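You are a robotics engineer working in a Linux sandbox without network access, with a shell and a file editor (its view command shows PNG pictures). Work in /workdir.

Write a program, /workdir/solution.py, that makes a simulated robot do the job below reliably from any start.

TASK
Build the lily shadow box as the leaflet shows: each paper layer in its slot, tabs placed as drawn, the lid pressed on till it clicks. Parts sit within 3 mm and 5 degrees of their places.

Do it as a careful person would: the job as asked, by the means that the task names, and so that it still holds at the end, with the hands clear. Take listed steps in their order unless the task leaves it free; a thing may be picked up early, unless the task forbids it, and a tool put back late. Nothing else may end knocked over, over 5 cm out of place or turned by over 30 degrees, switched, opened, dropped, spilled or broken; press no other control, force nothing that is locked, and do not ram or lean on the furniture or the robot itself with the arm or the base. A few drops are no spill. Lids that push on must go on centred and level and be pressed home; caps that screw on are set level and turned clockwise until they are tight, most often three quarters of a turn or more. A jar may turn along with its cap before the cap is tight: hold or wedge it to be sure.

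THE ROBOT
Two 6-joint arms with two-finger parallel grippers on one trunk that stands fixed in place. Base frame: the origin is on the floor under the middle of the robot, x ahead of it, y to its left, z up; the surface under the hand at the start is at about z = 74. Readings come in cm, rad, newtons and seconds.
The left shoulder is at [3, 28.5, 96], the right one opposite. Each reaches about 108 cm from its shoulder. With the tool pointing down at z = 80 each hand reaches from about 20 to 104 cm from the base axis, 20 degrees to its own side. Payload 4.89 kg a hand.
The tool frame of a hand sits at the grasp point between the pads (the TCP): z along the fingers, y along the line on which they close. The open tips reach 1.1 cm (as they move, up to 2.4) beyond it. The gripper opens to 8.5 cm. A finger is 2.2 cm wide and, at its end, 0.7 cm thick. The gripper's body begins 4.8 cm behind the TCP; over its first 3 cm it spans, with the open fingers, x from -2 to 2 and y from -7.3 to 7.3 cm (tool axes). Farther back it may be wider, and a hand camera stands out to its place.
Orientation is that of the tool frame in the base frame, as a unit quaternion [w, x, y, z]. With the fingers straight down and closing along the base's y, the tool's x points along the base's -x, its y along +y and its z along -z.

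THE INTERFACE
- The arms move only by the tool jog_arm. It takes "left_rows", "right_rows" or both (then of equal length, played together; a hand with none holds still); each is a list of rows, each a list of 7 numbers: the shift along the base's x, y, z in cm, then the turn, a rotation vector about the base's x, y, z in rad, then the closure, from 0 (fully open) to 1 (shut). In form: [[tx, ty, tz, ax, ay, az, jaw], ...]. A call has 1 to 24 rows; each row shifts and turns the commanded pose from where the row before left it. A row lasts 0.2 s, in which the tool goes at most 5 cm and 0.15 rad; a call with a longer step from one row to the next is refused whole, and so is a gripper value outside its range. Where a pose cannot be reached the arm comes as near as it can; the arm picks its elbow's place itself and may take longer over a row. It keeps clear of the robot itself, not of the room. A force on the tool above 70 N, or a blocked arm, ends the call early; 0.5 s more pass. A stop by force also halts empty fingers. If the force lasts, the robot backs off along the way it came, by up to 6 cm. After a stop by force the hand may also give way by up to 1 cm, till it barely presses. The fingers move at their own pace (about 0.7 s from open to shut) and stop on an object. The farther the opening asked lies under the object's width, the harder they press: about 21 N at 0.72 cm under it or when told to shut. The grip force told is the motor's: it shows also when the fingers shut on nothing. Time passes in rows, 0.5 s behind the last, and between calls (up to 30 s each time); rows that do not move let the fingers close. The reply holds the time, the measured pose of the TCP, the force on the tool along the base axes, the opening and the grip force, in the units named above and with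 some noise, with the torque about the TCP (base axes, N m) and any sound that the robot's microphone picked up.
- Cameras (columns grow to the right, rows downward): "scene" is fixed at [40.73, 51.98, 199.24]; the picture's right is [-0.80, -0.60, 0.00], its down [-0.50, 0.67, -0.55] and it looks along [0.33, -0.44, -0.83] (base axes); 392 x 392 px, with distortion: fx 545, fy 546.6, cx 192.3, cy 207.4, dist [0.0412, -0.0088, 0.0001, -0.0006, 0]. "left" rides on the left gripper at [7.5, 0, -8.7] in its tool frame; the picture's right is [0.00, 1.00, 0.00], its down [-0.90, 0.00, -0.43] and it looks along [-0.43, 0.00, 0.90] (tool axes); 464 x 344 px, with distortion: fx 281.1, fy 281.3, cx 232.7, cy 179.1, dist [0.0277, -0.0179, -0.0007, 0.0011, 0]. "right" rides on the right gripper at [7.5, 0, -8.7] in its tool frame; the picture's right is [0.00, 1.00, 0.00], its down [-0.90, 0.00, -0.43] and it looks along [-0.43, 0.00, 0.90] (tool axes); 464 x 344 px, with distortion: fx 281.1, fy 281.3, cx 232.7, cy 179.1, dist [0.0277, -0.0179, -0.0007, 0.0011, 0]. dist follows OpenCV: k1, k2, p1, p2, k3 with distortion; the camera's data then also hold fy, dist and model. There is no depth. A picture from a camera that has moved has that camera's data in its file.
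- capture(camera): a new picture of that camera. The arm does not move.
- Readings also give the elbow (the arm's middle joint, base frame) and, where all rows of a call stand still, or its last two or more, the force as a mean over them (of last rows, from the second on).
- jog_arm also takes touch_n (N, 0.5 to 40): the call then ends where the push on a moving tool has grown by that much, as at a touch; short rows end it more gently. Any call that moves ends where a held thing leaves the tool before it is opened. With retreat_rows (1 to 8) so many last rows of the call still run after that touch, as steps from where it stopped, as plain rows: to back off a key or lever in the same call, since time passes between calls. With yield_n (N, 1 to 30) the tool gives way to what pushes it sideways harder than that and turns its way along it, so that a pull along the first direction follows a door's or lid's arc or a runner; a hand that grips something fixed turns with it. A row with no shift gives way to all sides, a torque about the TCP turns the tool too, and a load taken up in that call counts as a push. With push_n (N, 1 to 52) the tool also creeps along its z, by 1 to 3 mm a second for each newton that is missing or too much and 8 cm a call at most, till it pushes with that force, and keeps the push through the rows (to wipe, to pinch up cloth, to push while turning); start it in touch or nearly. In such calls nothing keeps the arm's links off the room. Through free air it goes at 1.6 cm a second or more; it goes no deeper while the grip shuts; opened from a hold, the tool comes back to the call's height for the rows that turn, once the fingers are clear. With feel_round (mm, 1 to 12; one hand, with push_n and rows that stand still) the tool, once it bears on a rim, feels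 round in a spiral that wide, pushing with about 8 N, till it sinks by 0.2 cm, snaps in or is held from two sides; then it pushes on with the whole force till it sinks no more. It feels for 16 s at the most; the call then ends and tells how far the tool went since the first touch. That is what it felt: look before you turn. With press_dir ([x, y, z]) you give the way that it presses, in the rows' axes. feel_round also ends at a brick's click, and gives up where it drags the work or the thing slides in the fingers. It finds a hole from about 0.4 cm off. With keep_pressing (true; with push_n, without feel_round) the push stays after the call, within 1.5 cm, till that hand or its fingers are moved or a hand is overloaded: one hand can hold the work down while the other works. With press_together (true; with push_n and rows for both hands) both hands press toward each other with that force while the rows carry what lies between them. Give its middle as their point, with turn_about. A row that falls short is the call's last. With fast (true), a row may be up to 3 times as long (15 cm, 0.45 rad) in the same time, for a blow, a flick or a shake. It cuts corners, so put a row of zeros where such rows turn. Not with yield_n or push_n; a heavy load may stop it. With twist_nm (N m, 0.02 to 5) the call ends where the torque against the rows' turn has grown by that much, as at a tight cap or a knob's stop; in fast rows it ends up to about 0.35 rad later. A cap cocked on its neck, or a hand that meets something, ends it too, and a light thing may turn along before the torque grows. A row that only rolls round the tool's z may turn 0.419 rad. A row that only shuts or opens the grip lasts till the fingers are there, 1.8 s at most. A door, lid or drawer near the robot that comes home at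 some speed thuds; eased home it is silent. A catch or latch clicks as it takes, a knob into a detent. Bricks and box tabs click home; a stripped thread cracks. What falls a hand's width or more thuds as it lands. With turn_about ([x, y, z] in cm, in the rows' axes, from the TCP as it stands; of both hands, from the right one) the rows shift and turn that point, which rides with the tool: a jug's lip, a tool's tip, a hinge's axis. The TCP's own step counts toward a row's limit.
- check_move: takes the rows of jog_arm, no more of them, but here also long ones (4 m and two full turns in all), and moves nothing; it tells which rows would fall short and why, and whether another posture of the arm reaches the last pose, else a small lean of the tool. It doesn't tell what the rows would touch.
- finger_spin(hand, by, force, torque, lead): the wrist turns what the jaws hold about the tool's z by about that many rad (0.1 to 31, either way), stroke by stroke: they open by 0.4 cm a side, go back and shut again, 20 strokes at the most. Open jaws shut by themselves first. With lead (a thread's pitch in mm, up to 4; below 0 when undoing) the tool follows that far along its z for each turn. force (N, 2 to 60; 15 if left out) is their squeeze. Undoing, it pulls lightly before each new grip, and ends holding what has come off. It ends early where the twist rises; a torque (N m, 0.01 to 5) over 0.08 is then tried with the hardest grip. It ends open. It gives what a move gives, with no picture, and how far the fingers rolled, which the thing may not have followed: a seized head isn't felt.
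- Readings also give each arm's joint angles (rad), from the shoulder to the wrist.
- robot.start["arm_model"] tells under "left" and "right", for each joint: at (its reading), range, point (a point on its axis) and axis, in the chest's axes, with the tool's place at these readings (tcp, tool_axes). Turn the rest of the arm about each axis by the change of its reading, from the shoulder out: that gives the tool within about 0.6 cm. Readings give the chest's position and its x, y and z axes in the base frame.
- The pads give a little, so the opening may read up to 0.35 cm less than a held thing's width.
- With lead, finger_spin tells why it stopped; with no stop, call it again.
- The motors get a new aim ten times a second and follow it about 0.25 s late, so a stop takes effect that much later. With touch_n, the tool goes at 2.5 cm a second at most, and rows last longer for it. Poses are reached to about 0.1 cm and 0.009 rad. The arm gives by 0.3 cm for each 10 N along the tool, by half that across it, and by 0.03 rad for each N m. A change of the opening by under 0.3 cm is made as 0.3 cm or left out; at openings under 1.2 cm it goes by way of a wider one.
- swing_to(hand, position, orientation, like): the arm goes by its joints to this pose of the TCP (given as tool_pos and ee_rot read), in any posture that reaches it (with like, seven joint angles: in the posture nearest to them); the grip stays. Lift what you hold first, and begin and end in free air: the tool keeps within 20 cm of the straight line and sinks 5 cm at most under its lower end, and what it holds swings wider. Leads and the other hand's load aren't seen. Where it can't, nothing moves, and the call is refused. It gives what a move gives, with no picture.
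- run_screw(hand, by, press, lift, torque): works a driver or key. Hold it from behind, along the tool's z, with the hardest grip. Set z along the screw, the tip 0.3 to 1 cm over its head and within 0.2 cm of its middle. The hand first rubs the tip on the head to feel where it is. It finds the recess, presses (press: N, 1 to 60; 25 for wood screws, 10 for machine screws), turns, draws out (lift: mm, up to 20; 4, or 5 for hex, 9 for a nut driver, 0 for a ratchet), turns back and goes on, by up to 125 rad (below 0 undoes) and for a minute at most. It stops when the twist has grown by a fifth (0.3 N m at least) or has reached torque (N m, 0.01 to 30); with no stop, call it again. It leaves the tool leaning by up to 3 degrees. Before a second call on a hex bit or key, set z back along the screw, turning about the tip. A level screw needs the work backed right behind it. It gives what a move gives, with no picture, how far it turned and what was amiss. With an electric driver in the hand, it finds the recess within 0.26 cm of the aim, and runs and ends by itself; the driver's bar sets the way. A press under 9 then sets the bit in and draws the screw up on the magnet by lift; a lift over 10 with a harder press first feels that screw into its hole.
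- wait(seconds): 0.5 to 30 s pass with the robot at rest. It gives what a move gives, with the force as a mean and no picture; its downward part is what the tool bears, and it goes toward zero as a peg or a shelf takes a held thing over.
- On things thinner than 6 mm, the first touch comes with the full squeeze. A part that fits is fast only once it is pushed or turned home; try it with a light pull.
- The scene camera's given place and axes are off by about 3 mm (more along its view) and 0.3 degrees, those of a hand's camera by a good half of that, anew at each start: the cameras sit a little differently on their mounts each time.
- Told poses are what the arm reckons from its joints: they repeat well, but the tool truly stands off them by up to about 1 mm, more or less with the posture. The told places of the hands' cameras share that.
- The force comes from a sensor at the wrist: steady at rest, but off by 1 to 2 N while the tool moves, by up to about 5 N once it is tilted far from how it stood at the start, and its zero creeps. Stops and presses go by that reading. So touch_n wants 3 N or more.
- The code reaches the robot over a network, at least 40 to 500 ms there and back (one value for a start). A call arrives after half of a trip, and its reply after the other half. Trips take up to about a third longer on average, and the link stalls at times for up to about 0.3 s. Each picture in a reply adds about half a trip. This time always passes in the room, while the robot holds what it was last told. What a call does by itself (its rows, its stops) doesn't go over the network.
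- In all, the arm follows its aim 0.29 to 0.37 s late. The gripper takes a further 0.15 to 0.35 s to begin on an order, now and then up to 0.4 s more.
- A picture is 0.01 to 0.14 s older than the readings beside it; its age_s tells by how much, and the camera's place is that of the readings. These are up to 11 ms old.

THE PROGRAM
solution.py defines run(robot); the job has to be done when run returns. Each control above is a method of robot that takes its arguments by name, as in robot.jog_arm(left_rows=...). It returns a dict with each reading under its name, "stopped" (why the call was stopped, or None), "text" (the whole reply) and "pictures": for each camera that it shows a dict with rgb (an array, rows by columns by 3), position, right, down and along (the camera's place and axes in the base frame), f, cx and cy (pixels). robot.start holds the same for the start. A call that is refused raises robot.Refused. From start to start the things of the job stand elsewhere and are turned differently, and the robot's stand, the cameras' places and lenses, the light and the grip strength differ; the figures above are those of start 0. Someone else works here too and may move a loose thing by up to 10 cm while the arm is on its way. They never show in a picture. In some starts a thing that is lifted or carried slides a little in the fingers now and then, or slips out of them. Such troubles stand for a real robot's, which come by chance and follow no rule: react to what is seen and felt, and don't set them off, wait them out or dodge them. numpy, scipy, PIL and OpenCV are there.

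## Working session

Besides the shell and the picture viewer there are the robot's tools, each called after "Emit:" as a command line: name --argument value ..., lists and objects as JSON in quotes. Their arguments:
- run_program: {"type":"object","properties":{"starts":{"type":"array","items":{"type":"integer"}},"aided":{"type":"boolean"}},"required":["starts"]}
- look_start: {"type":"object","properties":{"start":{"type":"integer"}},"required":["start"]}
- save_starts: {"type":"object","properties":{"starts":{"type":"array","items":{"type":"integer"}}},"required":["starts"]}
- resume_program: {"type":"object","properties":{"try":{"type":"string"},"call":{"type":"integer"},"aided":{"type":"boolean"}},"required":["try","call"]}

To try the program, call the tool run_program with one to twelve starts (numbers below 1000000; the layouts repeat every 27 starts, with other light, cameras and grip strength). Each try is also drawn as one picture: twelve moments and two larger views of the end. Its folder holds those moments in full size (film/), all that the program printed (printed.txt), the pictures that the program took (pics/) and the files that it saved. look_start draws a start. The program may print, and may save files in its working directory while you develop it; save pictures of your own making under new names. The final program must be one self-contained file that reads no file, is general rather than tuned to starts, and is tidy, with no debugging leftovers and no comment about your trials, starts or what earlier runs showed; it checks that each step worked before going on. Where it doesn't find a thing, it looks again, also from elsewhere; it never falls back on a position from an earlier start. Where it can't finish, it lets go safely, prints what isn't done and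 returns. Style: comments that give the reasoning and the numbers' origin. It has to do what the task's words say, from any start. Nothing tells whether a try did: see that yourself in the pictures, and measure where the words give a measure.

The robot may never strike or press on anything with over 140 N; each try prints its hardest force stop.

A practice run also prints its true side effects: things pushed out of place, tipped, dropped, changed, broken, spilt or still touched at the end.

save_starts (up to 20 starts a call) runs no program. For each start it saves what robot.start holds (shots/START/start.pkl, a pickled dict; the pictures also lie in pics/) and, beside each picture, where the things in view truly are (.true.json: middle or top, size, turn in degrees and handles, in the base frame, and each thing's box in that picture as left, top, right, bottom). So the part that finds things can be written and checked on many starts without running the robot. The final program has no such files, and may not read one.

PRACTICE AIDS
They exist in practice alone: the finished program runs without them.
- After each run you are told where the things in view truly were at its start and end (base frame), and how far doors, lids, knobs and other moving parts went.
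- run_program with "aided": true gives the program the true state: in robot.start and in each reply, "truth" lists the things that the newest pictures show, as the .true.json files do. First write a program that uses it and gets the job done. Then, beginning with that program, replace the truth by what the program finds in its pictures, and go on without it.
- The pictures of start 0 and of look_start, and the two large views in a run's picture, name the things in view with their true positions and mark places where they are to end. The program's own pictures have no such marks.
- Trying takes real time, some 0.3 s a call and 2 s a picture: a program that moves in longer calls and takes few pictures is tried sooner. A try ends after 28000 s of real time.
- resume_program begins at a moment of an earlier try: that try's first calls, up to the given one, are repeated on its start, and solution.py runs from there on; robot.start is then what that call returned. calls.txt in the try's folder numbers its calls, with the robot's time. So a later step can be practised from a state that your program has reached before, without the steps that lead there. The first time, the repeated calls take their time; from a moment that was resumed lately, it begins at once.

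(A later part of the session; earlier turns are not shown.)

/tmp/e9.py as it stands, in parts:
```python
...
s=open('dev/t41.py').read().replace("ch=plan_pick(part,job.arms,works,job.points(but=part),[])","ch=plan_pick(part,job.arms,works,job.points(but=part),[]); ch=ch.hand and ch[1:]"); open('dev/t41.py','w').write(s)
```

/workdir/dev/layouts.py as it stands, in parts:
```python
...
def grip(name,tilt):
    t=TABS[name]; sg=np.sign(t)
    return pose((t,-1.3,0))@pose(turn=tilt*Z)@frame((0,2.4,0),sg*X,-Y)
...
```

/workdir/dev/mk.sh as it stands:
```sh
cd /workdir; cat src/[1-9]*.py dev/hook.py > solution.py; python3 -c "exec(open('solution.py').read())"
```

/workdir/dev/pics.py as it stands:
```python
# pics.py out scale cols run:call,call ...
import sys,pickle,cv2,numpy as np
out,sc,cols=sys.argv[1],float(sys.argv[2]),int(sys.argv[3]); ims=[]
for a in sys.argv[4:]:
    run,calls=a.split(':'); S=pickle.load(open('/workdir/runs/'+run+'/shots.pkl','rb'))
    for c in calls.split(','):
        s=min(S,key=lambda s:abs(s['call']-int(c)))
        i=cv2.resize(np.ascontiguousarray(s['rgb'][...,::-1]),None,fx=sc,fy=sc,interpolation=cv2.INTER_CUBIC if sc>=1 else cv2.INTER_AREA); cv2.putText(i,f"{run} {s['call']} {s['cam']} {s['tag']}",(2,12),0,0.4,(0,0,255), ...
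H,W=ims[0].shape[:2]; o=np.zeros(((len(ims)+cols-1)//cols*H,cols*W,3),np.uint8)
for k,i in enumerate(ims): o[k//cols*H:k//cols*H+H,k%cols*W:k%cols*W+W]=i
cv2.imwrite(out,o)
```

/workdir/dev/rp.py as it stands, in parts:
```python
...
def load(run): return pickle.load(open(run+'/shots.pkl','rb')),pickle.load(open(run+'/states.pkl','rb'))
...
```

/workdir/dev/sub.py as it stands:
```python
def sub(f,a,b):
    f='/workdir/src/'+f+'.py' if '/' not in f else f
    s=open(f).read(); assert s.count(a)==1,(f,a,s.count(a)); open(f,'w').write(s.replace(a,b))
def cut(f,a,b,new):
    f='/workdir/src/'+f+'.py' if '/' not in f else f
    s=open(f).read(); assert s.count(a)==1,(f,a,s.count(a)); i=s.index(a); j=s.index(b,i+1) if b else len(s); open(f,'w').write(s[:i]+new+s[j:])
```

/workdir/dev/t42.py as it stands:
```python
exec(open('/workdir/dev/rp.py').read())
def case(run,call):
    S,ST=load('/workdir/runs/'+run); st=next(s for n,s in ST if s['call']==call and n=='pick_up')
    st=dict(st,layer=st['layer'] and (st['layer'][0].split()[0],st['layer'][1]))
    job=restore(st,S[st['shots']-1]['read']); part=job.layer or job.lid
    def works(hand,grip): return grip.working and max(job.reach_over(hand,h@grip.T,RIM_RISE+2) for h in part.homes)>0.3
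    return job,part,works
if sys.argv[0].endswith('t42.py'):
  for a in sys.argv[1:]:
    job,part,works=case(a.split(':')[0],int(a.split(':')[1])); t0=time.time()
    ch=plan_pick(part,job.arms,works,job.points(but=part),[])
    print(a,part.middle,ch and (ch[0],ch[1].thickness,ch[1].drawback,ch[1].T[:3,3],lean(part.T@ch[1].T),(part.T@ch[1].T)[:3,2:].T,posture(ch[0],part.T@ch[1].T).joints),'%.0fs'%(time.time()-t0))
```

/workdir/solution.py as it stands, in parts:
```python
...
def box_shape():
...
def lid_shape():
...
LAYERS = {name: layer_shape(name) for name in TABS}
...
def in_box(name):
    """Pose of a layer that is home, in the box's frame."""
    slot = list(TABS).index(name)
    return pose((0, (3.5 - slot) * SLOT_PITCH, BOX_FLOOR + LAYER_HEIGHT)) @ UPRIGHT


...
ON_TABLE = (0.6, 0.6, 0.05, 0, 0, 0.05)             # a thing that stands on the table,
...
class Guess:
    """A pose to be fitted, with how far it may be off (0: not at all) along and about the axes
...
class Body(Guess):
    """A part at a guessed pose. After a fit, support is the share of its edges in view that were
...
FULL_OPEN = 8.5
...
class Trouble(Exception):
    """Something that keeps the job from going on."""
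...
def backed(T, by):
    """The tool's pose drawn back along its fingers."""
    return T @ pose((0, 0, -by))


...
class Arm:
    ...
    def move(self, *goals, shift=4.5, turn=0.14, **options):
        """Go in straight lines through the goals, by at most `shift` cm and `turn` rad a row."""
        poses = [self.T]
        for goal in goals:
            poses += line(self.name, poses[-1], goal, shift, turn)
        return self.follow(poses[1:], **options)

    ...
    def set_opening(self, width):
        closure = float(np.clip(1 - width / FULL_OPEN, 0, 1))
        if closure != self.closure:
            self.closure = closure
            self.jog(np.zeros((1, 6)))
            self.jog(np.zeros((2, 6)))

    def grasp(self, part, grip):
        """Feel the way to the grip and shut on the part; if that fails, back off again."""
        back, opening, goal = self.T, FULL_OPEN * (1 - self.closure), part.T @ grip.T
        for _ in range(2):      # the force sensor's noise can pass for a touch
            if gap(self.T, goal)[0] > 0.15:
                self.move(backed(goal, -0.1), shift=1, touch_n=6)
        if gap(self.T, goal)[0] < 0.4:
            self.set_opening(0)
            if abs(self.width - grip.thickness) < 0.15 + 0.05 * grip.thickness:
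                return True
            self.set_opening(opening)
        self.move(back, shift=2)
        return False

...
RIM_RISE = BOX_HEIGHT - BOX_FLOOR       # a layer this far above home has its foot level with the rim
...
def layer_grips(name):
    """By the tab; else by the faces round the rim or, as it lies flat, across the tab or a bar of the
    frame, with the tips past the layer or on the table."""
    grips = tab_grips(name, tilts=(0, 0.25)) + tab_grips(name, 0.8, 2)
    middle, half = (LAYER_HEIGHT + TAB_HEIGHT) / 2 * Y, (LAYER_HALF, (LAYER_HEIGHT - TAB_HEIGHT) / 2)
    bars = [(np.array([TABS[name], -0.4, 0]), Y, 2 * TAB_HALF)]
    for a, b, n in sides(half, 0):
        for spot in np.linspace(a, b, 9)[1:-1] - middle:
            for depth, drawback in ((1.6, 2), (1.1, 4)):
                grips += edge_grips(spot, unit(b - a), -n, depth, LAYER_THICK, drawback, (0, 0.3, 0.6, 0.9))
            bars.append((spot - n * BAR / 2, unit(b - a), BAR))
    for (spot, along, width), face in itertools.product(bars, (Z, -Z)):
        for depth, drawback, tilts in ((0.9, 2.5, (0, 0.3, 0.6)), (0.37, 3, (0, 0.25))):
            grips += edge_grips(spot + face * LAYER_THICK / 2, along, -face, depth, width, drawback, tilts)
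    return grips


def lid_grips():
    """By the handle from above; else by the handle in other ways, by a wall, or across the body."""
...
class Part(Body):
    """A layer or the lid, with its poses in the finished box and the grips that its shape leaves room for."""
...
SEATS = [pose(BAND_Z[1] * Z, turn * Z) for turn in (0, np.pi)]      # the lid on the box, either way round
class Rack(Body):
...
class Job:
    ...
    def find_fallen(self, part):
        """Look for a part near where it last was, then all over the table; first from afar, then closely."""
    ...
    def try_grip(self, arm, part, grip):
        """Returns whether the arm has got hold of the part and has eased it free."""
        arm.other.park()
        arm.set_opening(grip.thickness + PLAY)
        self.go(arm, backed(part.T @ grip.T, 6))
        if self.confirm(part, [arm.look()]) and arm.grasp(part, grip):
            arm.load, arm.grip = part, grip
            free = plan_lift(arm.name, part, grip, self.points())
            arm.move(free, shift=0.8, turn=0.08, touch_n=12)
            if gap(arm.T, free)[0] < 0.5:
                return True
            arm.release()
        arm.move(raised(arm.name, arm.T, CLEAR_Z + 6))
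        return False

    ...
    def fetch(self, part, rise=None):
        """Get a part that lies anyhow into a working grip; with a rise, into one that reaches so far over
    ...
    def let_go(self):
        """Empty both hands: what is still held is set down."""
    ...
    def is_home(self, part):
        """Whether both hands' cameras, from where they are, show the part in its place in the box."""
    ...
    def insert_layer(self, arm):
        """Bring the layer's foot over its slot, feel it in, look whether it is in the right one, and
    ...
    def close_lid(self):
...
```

View /workdir/view/a.png

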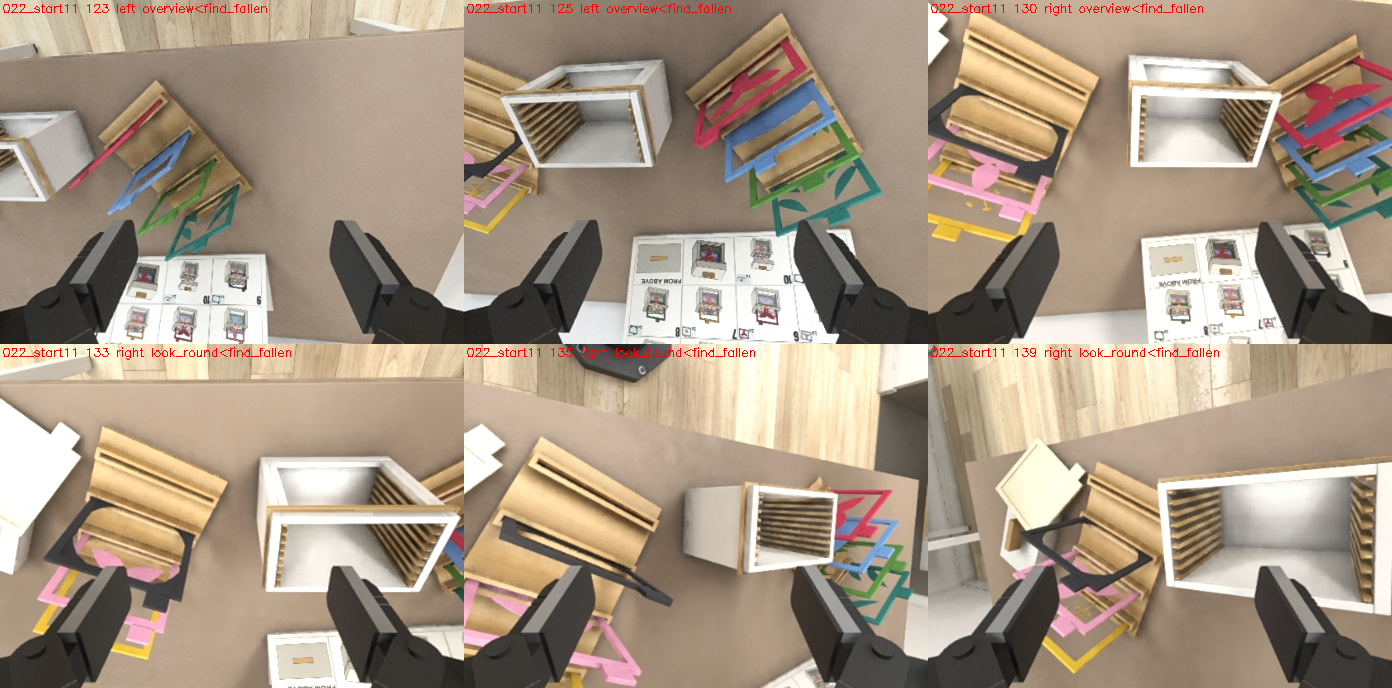

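```bash
cd /workdir; for s in 1 18 2 6; do echo == $s; grep -v "cand\|find \|in slot\|sight\|off \[" runs/022_start$s/log.txt | awk '/TEST DROP/{p=1} p' | cut -c1-190 | tail -42; done
```

```text
== 1
 79 TEST DROP cream [ 73.86 -11.7  105.41] width 0.0
 80 LOST cream [ 73.86 -11.7  105.41]
 88       TRUTH cream paper layer [68.1, -29.2, 81.6] -> [68.6, -16.4, 75.5] 7.0 79
 98   fallen cream 1.90 sup 0.99 [ 68.54 -16.39  75.64] ERR [-0.06  0.01  0.14] tilt 79/79
106   fallen cream 2.08 sup 0.97 [ 68.56 -16.38  75.66] ERR [-0.04  0.02  0.16] tilt 79/79
106   rakes 2 cost inf ('left', array([ 63.5 , -20.92,  79.07]), array([-5.4, -5.9,  0. ]), 'lean 0.00')
113   raked [ 58.25 -26.67  76.36] [2.8 4.8 8.9]
126   fallen cream 1.95 sup 0.98 [ 68.18 -16.45  75.63] ERR [-0.02  0.05  0.13] tilt 79/79
134   fallen cream 2.11 sup 0.96 [ 68.2  -16.44  75.64] ERR [-0.    0.06  0.14] tilt 79/79
134   rakes 2 cost inf ('left', array([ 63.41, -21.26,  79.04]), array([-5.06, -6.2 ,  0.  ]), 'lean 0.00')
141   raked [ 58.6  -27.31  76.34] [3.  4.5 9. ]
154   fallen cream 1.90 sup 0.99 [ 68.15 -16.56  75.63] ERR [-0.05  0.04  0.13] tilt 79/79
162   fallen cream 2.06 sup 0.96 [ 68.18 -16.55  75.64] ERR [-0.02  0.05  0.14] tilt 79/79
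162   rakes 2 cost inf ('left', array([ 63.39, -21.38,  79.04]), array([-5.05, -6.21,  0.  ]), 'lean 0.00')
169   raked [ 58.52 -27.43  76.35] [2.6 3.4 8.1]
182   fallen cream 1.88 sup 0.99 [ 68.09 -16.69  75.64] ERR [-0.11  0.01  0.14] tilt 79/79
190   fallen cream 2.09 sup 0.97 [ 68.12 -16.68  75.64] ERR [-0.08  0.02  0.14] tilt 79/79
201   fallen cream 1.87 sup 0.99 [ 68.1  -16.67  75.62] ERR [-0.1   0.03  0.12] tilt 79/79
209   fallen cream 2.02 sup 0.96 [ 68.12 -16.68  75.63] ERR [-0.08  0.02  0.13] tilt 79/79
220   fallen cream 1.91 sup 0.99 [ 68.09 -16.68  75.66] ERR [-0.11  0.02  0.16] tilt 79/79
228   fallen cream 2.08 sup 0.96 [ 68.12 -16.68  75.64] ERR [-0.08  0.02  0.14] tilt 79/79
239   fallen cream 1.92 sup 0.98 [ 68.1  -16.7   75.62] ERR [-0.1  -0.    0.12] tilt 79/79
247   fallen cream 2.09 sup 0.97 [ 68.12 -16.69  75.64] ERR [-0.08  0.01  0.14] tilt 79/79
258   fallen cream 1.87 sup 0.98 [ 68.08 -16.67  75.62] ERR [-0.12  0.03  0.12] tilt 79/79
266   fallen cream 2.05 sup 0.97 [ 68.11 -16.67  75.64] ERR [-0.09  0.03  0.14] tilt 79/79
277   fallen cream 1.93 sup 0.99 [ 68.09 -16.67  75.62] ERR [-0.11  0.03  0.12] tilt 79/79
285   fallen cream 2.06 sup 0.96 [ 68.12 -16.67  75.63] ERR [-0.08  0.03  0.13] tilt 79/79
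296   fallen cream 1.97 sup 0.98 [ 68.1  -16.7   75.61] ERR [-0.1  -0.    0.11] tilt 79/79
304   fallen cream 2.10 sup 0.96 [ 68.11 -16.69  75.63] ERR [-0.09  0.01  0.13] tilt 79/79
== 18
 75 TEST DROP cream [ 69.5  -14.98 105.05] width 0.0
 76 LOST cream [ 69.5  -14.98 105.05]
 84       TRUTH cream paper layer [70.4, -26.4, 81.6] -> [74.8, -16.7, 75.8] -142.0 83
 94   fallen cream 1.87 sup 0.97 [ 74.78 -16.77  75.98] ERR [-0.02 -0.07  0.18] tilt 83/83
102   fallen cream 2.04 sup 0.95 [ 74.79 -16.77  75.94] ERR [-0.01 -0.07  0.14] tilt 82/83
102   rakes 3 cost inf ('left', array([ 66.8 , -15.62,  78.38]), array([-7.99,  0.48,  0.  ]), 'lean 0.00')
109   raked [ 59.05 -15.22  76.42] [ 4.3 -1.3  6.6]
122   fallen cream 1.77 sup 0.97 [ 74.63 -16.9   76.  ] ERR [ 0.03 -0.    0.2 ] tilt 83/83
130   fallen cream 1.96 sup 0.95 [ 74.64 -16.88  75.95] ERR [0.04 0.02 0.15] tilt 82/83
130   rakes 3 cost inf ('left', array([ 66.66, -15.68,  78.37]), array([-7.98,  0.55,  0.  ]), 'lean 0.00')
137   raked [ 58.91 -15.17  76.43] [ 5.9 -1.9  7.8]
150   fallen cream 1.93 sup 0.97 [ 74.45 -16.93  76.01] ERR [ 0.05 -0.03  0.21] tilt 83/83
158   fallen cream 2.04 sup 0.95 [ 74.47 -16.91  75.96] ERR [ 0.07 -0.01  0.16] tilt 82/83
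158   rakes 3 cost inf ('left', array([ 66.49, -15.74,  78.39]), array([-7.98,  0.52,  0.  ]), 'lean 0.00')
165   raked [ 58.81 -15.24  76.43] [ 5.1 -1.   7.5]
178   fallen cream 1.78 sup 0.97 [ 74.37 -16.99  76.01] ERR [-0.03 -0.09  0.21] tilt 83/83
186   fallen cream 1.87 sup 0.95 [ 74.38 -16.97  75.97] ERR [-0.02 -0.07  0.17] tilt 82/83
197   fallen cream 1.93 sup 0.97 [ 74.37 -16.98  76.01] ERR [-0.03 -0.08  0.21] tilt 83/83
205   fallen cream 2.06 sup 0.95 [ 74.37 -16.96  75.98] ERR [-0.03 -0.06  0.18] tilt 82/83
216   fallen cream 1.85 sup 0.97 [ 74.37 -16.98  75.99] ERR [-0.03 -0.08  0.19] tilt 83/83
224   fallen cream 2.00 sup 0.95 [ 74.37 -16.96  75.96] ERR [-0.03 -0.06  0.16] tilt 82/83
235   fallen cream 1.93 sup 0.97 [ 74.37 -16.98  76.01] ERR [-0.03 -0.08  0.21] tilt 83/83
243   fallen cream 2.04 sup 0.95 [ 74.38 -16.97  75.98] ERR [-0.02 -0.07  0.18] tilt 82/83
254   fallen cream 1.70 sup 0.97 [ 74.38 -16.99  75.99] ERR [-0.02 -0.09  0.19] tilt 83/83
262   fallen cream 1.88 sup 0.95 [ 74.38 -16.96  75.97] ERR [-0.02 -0.06  0.17] tilt 82/83
273   fallen cream 1.92 sup 0.97 [ 74.38 -16.99  76.  ] ERR [-0.02 -0.09  0.2 ] tilt 83/83
281   fallen cream 2.06 sup 0.94 [ 74.38 -16.96  75.97] ERR [-0.02 -0.06  0.17] tilt 82/83
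292   fallen cream 1.94 sup 0.97 [ 74.38 -16.99  76.01] ERR [-0.02 -0.09  0.21] tilt 83/83
300   fallen cream 2.08 sup 0.95 [ 74.38 -16.97  75.99] ERR [-0.02 -0.07  0.19] tilt 82/83
== 2
444   fallen cream 1.94 sup 0.95 [89.3   7.05 74.52] ERR [-0.   -0.15  0.32] tilt 88/90
452   fallen cream 2.15 sup 0.94 [89.36  7.06 74.39] ERR [ 0.06 -0.14  0.19] tilt 89/90
452   rakes 3 cost 11.6 None
452   pick cream left thick 2.4 drawback 3.0 cost 11.6 [ 4.2  -0.4  -2.17] lean 0.02
457   confirm cream 1.00 430 [ 0.01 -0.04  0.11  0.03 -0.   -0.  ] ERR [ 0.1  -0.15  0.08] tilt 90/90
460   lift cost 0.0 [0.  0.  2.5 0.  0.  0. ]
460   lift [-0.09  0.    2.53] [0.01 0.   0.  ] 2.39
461   hand over [ 79.   0. 101.] lean 0.95 0.69 to 0.4 2.0 False
476   hand over [ 79.   0. 101.] lean 0.61 0.71 to 0.4 0.8 True
492    [heard: thud]
493 TEST DROP cream [ 77.62   1.52 104.49] width 0.0
494 LOST cream [ 77.62   1.53 104.49]
504       TRUTH cream paper layer [79.0, 0.1, 101.1] -> [96.2, -2.7, 74.2] -4.0 90
514   fallen cream 1.88 sup 0.97 [96.22 -2.76 74.52] ERR [ 0.02 -0.06  0.32] tilt 90/90
522   fallen cream 2.15 sup 0.95 [96.24 -2.71 74.37] ERR [ 0.04 -0.01  0.17] tilt 90/90
522   rakes 2 cost inf ('right', array([95.24, -8.76, 77.1 ]), array([-0.62, -7.98,  0.  ]), 'lean 0.35')
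527   raked [ 94.67 -16.59  76.38] [0.2 3.4 4.5]
531       TRUTH cream paper layer [96.2, -2.7, 74.2] -> [96.4, -7.7, 74.2] -5.0 90
541   fallen cream 1.89 sup 0.96 [96.52 -7.78 74.41] ERR [ 0.12 -0.08  0.21] tilt 90/90
549   fallen cream 2.16 sup 0.97 [96.44 -7.75 74.37] ERR [ 0.04 -0.05  0.17] tilt 90/90
549   rakes 1 cost inf ('right', array([ 95.39, -13.76,  77.09]), array([-0.67, -7.97,  0.  ]), 'lean 0.35')
554   raked [ 94.71 -21.66  76.39] [1.9 2.3 3.6]
558       TRUTH cream paper layer [96.4, -7.7, 74.2] -> [96.4, -13.3, 74.2] -5.0 90
568   fallen cream 1.92 sup 0.98 [ 96.51 -13.4   74.42] ERR [ 0.11 -0.1   0.22] tilt 90/90
576   fallen cream 2.14 sup 0.96 [ 96.45 -13.38  74.38] ERR [ 0.05 -0.08  0.18] tilt 90/90
576   rakes 1 cost inf ('right', array([ 95.38, -19.35,  77.1 ]), array([-0.69, -7.97,  0.  ]), 'lean 0.35')
581   raked [ 94.71 -27.24  76.39] [0.6 3.7 4.9]
585       TRUTH cream paper layer [96.4, -13.3, 74.2] -> [96.5, -18.1, 74.2] -5.0 90
595   fallen cream 1.71 sup 0.94 [ 96.55 -18.24  74.48] ERR [ 0.05 -0.14  0.28] tilt 89/90
603   fallen cream 2.12 sup 0.95 [ 96.54 -18.22  74.4 ] ERR [ 0.04 -0.12  0.2 ] tilt 90/90
614   fallen cream 1.70 sup 0.97 [ 96.55 -18.22  74.48] ERR [ 0.05 -0.12  0.28] tilt 89/90
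622   fallen cream 2.10 sup 0.94 [ 96.54 -18.21  74.38] ERR [ 0.04 -0.11  0.18] tilt 90/90
633   fallen cream 1.75 sup 0.97 [ 96.56 -18.23  74.46] ERR [ 0.06 -0.13  0.26] tilt 89/90
641   fallen cream 2.14 sup 0.96 [ 96.53 -18.21  74.39] ERR [ 0.03 -0.11  0.19] tilt 90/90
652   fallen cream 1.76 sup 0.97 [ 96.59 -18.24  74.41] ERR [ 0.09 -0.14  0.21] tilt 89/90
660   fallen cream 2.12 sup 0.94 [ 96.53 -18.22  74.4 ] ERR [ 0.03 -0.12  0.2 ] tilt 90/90
671   fallen cream 1.76 sup 0.97 [ 96.59 -18.23  74.43] ERR [ 0.09 -0.13  0.23] tilt 89/90
679   fallen cream 2.10 sup 0.94 [ 96.55 -18.21  74.38] ERR [ 0.05 -0.11  0.18] tilt 90/90
690   fallen cream 1.73 sup 0.96 [ 96.6  -18.25  74.4 ] ERR [ 0.1  -0.15  0.2 ] tilt 89/90
698   fallen cream 2.11 sup 0.95 [ 96.55 -18.21  74.38] ERR [ 0.05 -0.11  0.18] tilt 90/90
709   fallen cream 1.75 sup 0.97 [ 96.6  -18.26  74.39] ERR [ 0.1  -0.16  0.19] tilt 89/90
717   fallen cream 2.11 sup 0.94 [ 96.54 -18.22  74.38] ERR [ 0.04 -0.12  0.18] tilt 90/90
== 6
249   fallen cream 1.38 sup 0.81 [77.02 -0.77 89.93] ERR [-0.08  0.03  0.13] tilt 37/37
249   pick cream right thick 0.4 drawback 0.0 cost 1.2 [3.9 1.1 0. ] lean 0.64
253   confirm cream 1.00 410 [-0.02  0.06 -0.06  0.   -0.    0.  ] ERR [-0.14 -0.03  0.16] tilt 37/37
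256   lift cost 0.0 [0.  0.  2.5 0.  0.  0. ]
256   lift [ 0.01 -0.08  2.6 ] [ 0.   -0.    0.01] 0.4
259    [heard: thud]
260 TEST DROP cream [ 75.54  -2.5  107.29] width 0.0
261 LOST cream [ 75.54  -2.5  107.29]
270       TRUTH cream paper layer [77.1, -0.8, 89.8] -> [66.2, 1.8, 74.2] 15.0 90
280   fallen cream 2.03 sup 0.96 [66.16  1.76 74.42] ERR [-0.04 -0.04  0.22] tilt 90/90
288   fallen cream 2.14 sup 0.93 [66.21  1.75 74.37] ERR [ 0.01 -0.05  0.17] tilt 90/90
288   rakes 2 cost inf ('left', array([67.24, -2.17, 76.95]), array([ 2.03, -7.74,  0.  ]), 'lean 0.00')
293   raked [69.21 -9.74 76.38] [-2.7  6.   9.8]
298       TRUTH cream paper layer [66.2, 1.8, 74.2] -> [67.4, -1.2, 74.2] 15.0 90
306   fallen cream 2.03 sup 0.93 [67.32 -1.28 74.35] ERR [-0.08 -0.08  0.15] tilt 91/90
314   fallen cream 2.16 sup 0.93 [67.29 -1.23 74.38] ERR [-0.11 -0.03  0.18] tilt 90/90
314   rakes 2 cost inf ('left', array([62.98, -6.58, 76.99]), array([-4.38, -6.69,  0.  ]), 'lean 0.00')
321   raked [ 58.7  -13.2   76.37] [1.9 4.4 8. ]
326       TRUTH cream paper layer [67.4, -1.2, 74.2] -> [66.3, -3.5, 74.2] 15.0 90
334   fallen cream 1.97 sup 0.92 [66.3  -3.57 74.37] ERR [ 0.   -0.07  0.17] tilt 91/90
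342   fallen cream 2.13 sup 0.92 [66.28 -3.51 74.37] ERR [-0.02 -0.01  0.17] tilt 90/90
342   rakes 1 cost 28.1 None
342   pick cream right thick 2.4 drawback 4.3 cost 28.1 [ 4.2   0.92 -1.86] lean 0.61
347   confirm cream 1.00 450 [-0.02 -0.14 -0.02 -0.    0.01 -0.  ] ERR [-0.08  0.12  0.2 ] tilt 90/90
354   PICK FAILED 4.19
368   fallen cream 1.93 sup 0.92 [66.09 -4.19 74.36] ERR [-0.01 -0.09  0.16] tilt 91/90
376   fallen cream 2.11 sup 0.91 [66.06 -4.13 74.37] ERR [-0.04 -0.03  0.17] tilt 90/90
376   rakes 2 cost inf ('left', array([63.55,  1.16, 76.98]), array([-3.42,  7.23,  0.  ]), 'lean 0.00')
383   raked [60.34  8.33 76.38] [ 2.5 -4.6  9. ]
388       TRUTH cream paper layer [66.1, -4.1, 74.2] -> [65.3, -2.0, 74.2] 25.0 90
396   fallen cream 1.90 sup 0.92 [65.24 -2.02 74.34] ERR [-0.06 -0.02  0.14] tilt 91/90
404   fallen cream 2.07 sup 0.91 [65.2  -1.96 74.36] ERR [-0.1   0.04  0.16] tilt 90/90
415   fallen cream 1.88 sup 0.92 [65.23 -2.03 74.36] ERR [-0.07 -0.03  0.16] tilt 91/90
423   fallen cream 2.07 sup 0.91 [65.2  -1.97 74.37] ERR [-0.1   0.03  0.17] tilt 90/90
434   fallen cream 1.92 sup 0.92 [65.25 -2.02 74.37] ERR [-0.05 -0.02  0.17] tilt 91/90
442   fallen cream 2.09 sup 0.92 [65.21 -1.96 74.37] ERR [-0.09  0.04  0.17] tilt 90/90
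453   fallen cream 1.87 sup 0.91 [65.24 -2.01 74.41] ERR [-0.06 -0.01  0.21] tilt 90/90
461   fallen cream 2.08 sup 0.91 [65.21 -1.97 74.39] ERR [-0.09  0.03  0.19] tilt 90/90
472   fallen cream 1.90 sup 0.92 [65.23 -2.01 74.4 ] ERR [-0.07 -0.01  0.2 ] tilt 90/90
480   fallen cream 2.07 sup 0.91 [65.2  -1.96 74.38] ERR [-0.1   0.04  0.18] tilt 90/90
491   fallen cream 1.90 sup 0.92 [65.24 -2.02 74.38] ERR [-0.06 -0.02  0.18] tilt 91/90
499   fallen cream 2.08 sup 0.92 [65.21 -1.96 74.38] ERR [-0.09  0.04  0.18] tilt 90/90
```

```bash
cd /workdir; python dev/pics.py view/a.png 1 3 022_start1:100,104,106 022_start18:96,100,102 022_start6:282,286,288
```

```text
(no output)
```

View /workdir/view/a.png

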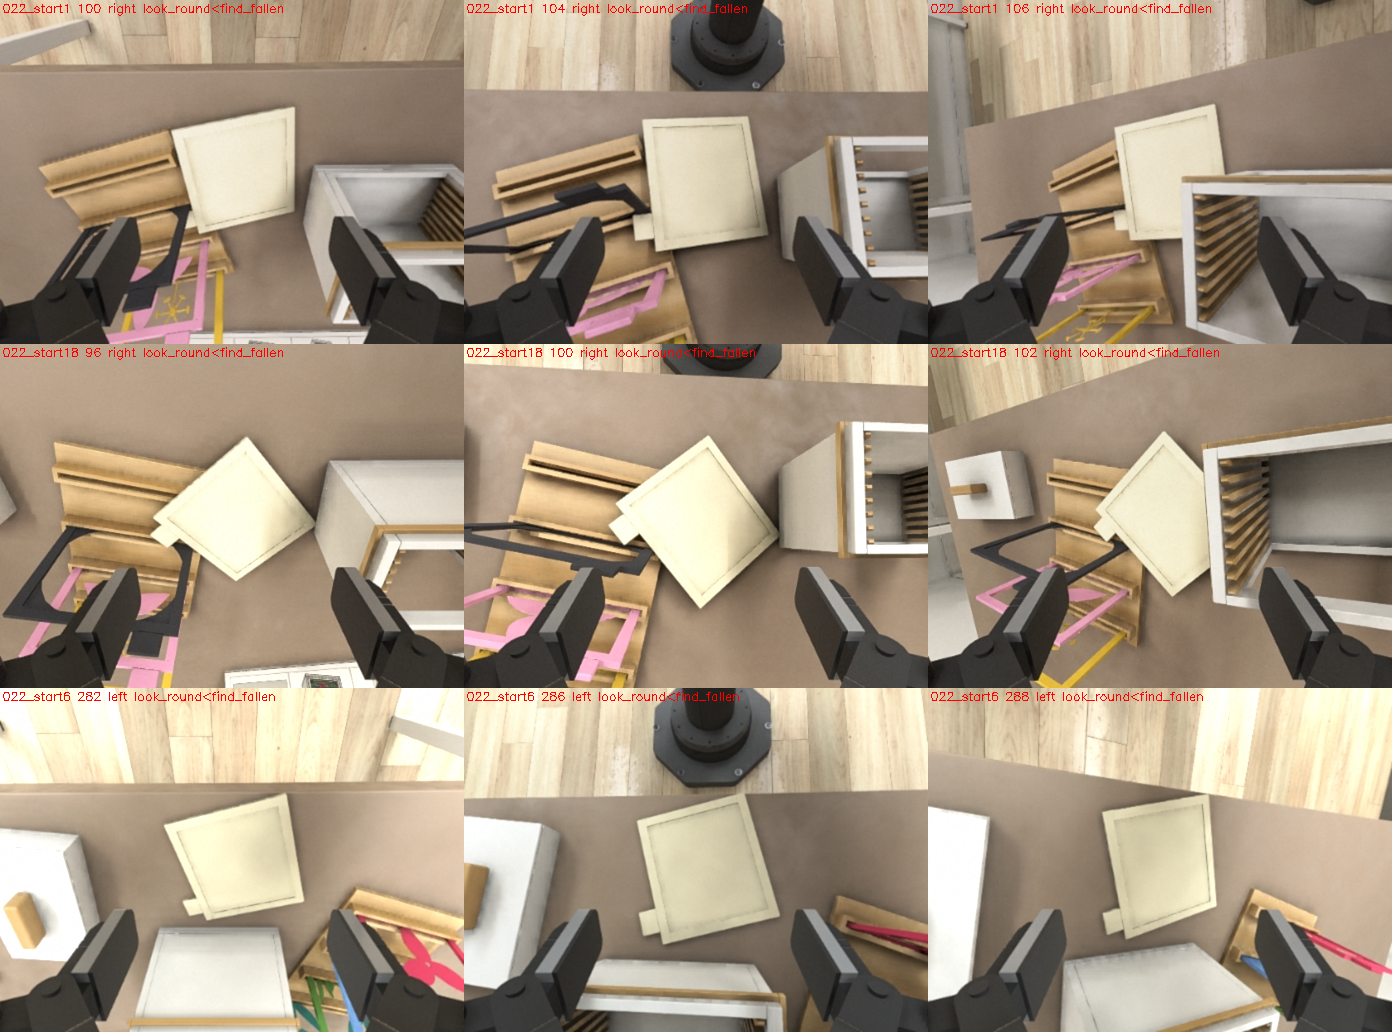

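```bash
cd /workdir; python - <<'E'
exec(open('dev/sub.py').read())
sub('45_grips',"""        for depth, drawback, tilts in ((0.9, 2.5, (0, 0.3, 0.6)), (0.37, 3, (0, 0.25))):""",
"""        for depth, drawback, tilts in ((0.9, 2.5, (0, 0.3, 0.6)), (0.37, 3, (0, 0.25)), (0.13, 5, (0, 0.25))):""")
sub('45_grips',"""    frame, with the tips past the layer or on the table.\"\"\"""","""    frame, with the tips past the layer, on the table or on the picture, which lies 1.5 mm below the bars.\"\"\"""")
cut('40_arm',"    def grasp(self, part, grip):","            self.set_opening(0)",'''    def grasp(self, part, grip, beyond=0.1):
        """Feel the way to the grip, or so far beyond, and shut on the part; if that fails, back off again."""
        back, opening, goal = self.T, FULL_OPEN * (1 - self.closure), part.T @ grip.T

        def short():
            return (goal - self.T)[:3, 3] @ goal[:3, 2]

        for _ in range(2):      # the force sensor's noise can pass for a touch
            if short() > 0.15:
                self.move(backed(goal, -beyond), shift=1, touch_n=6)
        if short() < 0.4:
''')
sub('60_job',"arm.grasp(part, grip):\n            arm.load, arm.grip = part, grip\n            free","arm.grasp(part, grip, 0.1 if grip.working else 0.35):\n            arm.load, arm.grip = part, grip\n            free")
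E
cat > dev/resume.py <<'E'
# resume.py run call [extra code]: builds a solution.py that goes on from a kept state and builds in the current part
import sys,pickle,base64,subprocess
run,call=sys.argv[1],int(sys.argv[2])
st=[s for n,s in pickle.load(open('/workdir/runs/'+run+'/states.pkl','rb')) if s['call']==call][-1]
subprocess.run('sh dev/mk.sh',shell=True)
open('/workdir/solution.py','a').write('''
import base64
def _resume(job):
    st=pickle.loads(base64.b64decode(%r))
    job.box=Body(box_shape(),st['box'],ON_TABLE); job.lid=Part('lid',lid_shape(),st['lid'],SEATS,lid_grips()); job.table=st['table']; job.built=list(st['built']); job.closed=st['closed']
    if st['layer']: n,T=st['layer']; job.layer=Part(n,LAYERS[n],T,[in_box(n)],layer_grips(n))
    for T,l,p in st['racks']:
        r=Rack(T); r.layers=dict(l); r.pulled=p.copy(); job.racks.append(r)
    for n,(M,tint,c) in st['cams'].items():
        a=job.arms[n]; a.camera.mount=Guess(M); a.camera.table_tint=tint; a.closure=c
    exec(%r)
    if job.layer:
        for _ in range(3):
            with contextlib.suppress(Lost):
                job.insert_layer(job.fetch(job.layer,RIM_RISE+2))
                if job.is_home(job.layer): raise Trouble('practice ends, home')
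            job.let_go(); job.find_fallen(job.layer)
    else: job.close_lid()
Job.build=_resume
'''%(base64.b64encode(pickle.dumps(st)),sys.argv[3] if len(sys.argv)>3 else ''))
E
cat dev/t52.py; for a in 022_start1:106 022_start18:102 022_start6:288 022_start2:522; do OMP_NUM_THREADS=1 python dev/t52.py $a; done; python dev/resume.py 022_start6 288
```

```text
exec(open('/workdir/dev/t42.py').read())
for a in sys.argv[1:]:
    job,part,works=case(a.split(':')[0],int(a.split(':')[1])); t0=time.time(); points=job.points(but=part)
    c,h,g=plan_pick(part,job.arms,works,points,[])
    print(a,'%.1f'%c,h,g and (g.thickness,g.drawback,g.T[:3,3],'%.2f'%lean(part.T@g.T)),'%.0fs'%(time.time()-t0),[(r[0],r[1][:3,3],r[2]) for r in plan_rake(part,job.arms,points,job.table)[:2]])
022_start1:106 8.0 right (0.9, 5, array([-3.3 , -2.25, -2.47]), '0.20') 4s [('left', array([ 63.5 , -20.92,  79.07]), array([-5.4, -5.9,  0. ])), ('left', array([ 68.23, -19.52,  78.94]), array([ 0.91, -7.95,  0.  ]))]
022_start18:102 8.0 right (0.9, 5, array([  6.15, -10.65,   2.47]), '0.17') 3s [('left', array([ 66.8 , -15.62,  78.38]), array([-7.99,  0.48,  0.  ])), ('left', array([ 69.89, -19.44,  79.04]), array([-6.32, -4.91,  0.  ]))]
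022_start6:288 8.2 left (0.9, 5, array([ -3.3 , -13.15,  -2.47]), '0.01') 7s [('left', array([64.73,  7.41, 76.99]), array([-2.02,  7.74,  0.  ])), ('left', array([67.24, -2.17, 76.95]), array([ 2.03, -7.74,  0.  ]))]
022_start2:522 9.2 right (0.9, 5.75, array([ -5.54, -13.15,   2.66]), '0.24') 1s [('right', array([95.24, -8.76, 77.1 ]), array([-0.62, -7.98,  0.  ])), ('left', array([96.02,  1.57, 77.04]), array([0.62, 7.98, 0.  ]))]
```

Emit:
resume_program --try "022_start6" --call 288 --aided true

```text
start 6: the program ran to its end; ended at 1292 s after 294 calls; force stops 0; side effects: none; picture: runs/023_start6/film.png
truly, at the start (base frame, cm): shadow box middle [77.3, -3.2, 80.4], turned 84.0 degrees; black paper layer middle [71.1, -37.8, 81.6], turned -101.0 degrees; green paper layer middle [84.7, 17.9, 81.6], turned -109.0 degrees; yellow paper layer middle [82.8, -40.0, 81.6], turned -101.0 degrees; red paper layer middle [73.8, 21.6, 81.6], turned -109.0 degrees; pink paper layer middle [76.9, -38.9, 81.6], turned -101.0 degrees; teal paper layer middle [90.4, 15.9, 81.6], turned -109.0 degrees; blue paper layer middle [79.5, 19.7, 81.6], turned -109.0 degrees; cream paper layer middle [65.2, -36.6, 81.6], turned -101.0 degrees; shadow box lid middle [69.6, -18.9, 76.9], turned -6.0 degrees; slotted rack middle [82.1, 18.8, 75.1], turned -109.0 degrees
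truly, at the end (base frame, cm): shadow box middle [79.9, 0.0, 80.4], turned 90.0 degrees; black paper layer middle [71.1, -37.8, 81.6], turned -101.0 degrees; green paper layer middle [84.7, 17.9, 81.6], turned -109.0 degrees; yellow paper layer middle [82.9, -40.0, 81.6], turned -101.0 degrees; red paper layer middle [73.8, 21.6, 81.6], turned -109.0 degrees; pink paper layer middle [77.0, -38.9, 81.6], turned -101.0 degrees; teal paper layer middle [90.4, 15.9, 81.6], turned -109.0 degrees; blue paper layer middle [79.5, 19.7, 81.6], turned -109.0 degrees; cream paper layer middle [66.0, 1.8, 74.2], turned 15.0 degrees; shadow box lid middle [69.6, -18.9, 76.9], turned -6.0 degrees; slotted rack middle [73.8, -38.3, 75.1], turned -101.0 degrees
Not done: the cream layer can't be picked up. Not in place: cream layer, blue layer, teal layer, pink layer, red layer, yellow layer, green layer, black layer, lid.
```

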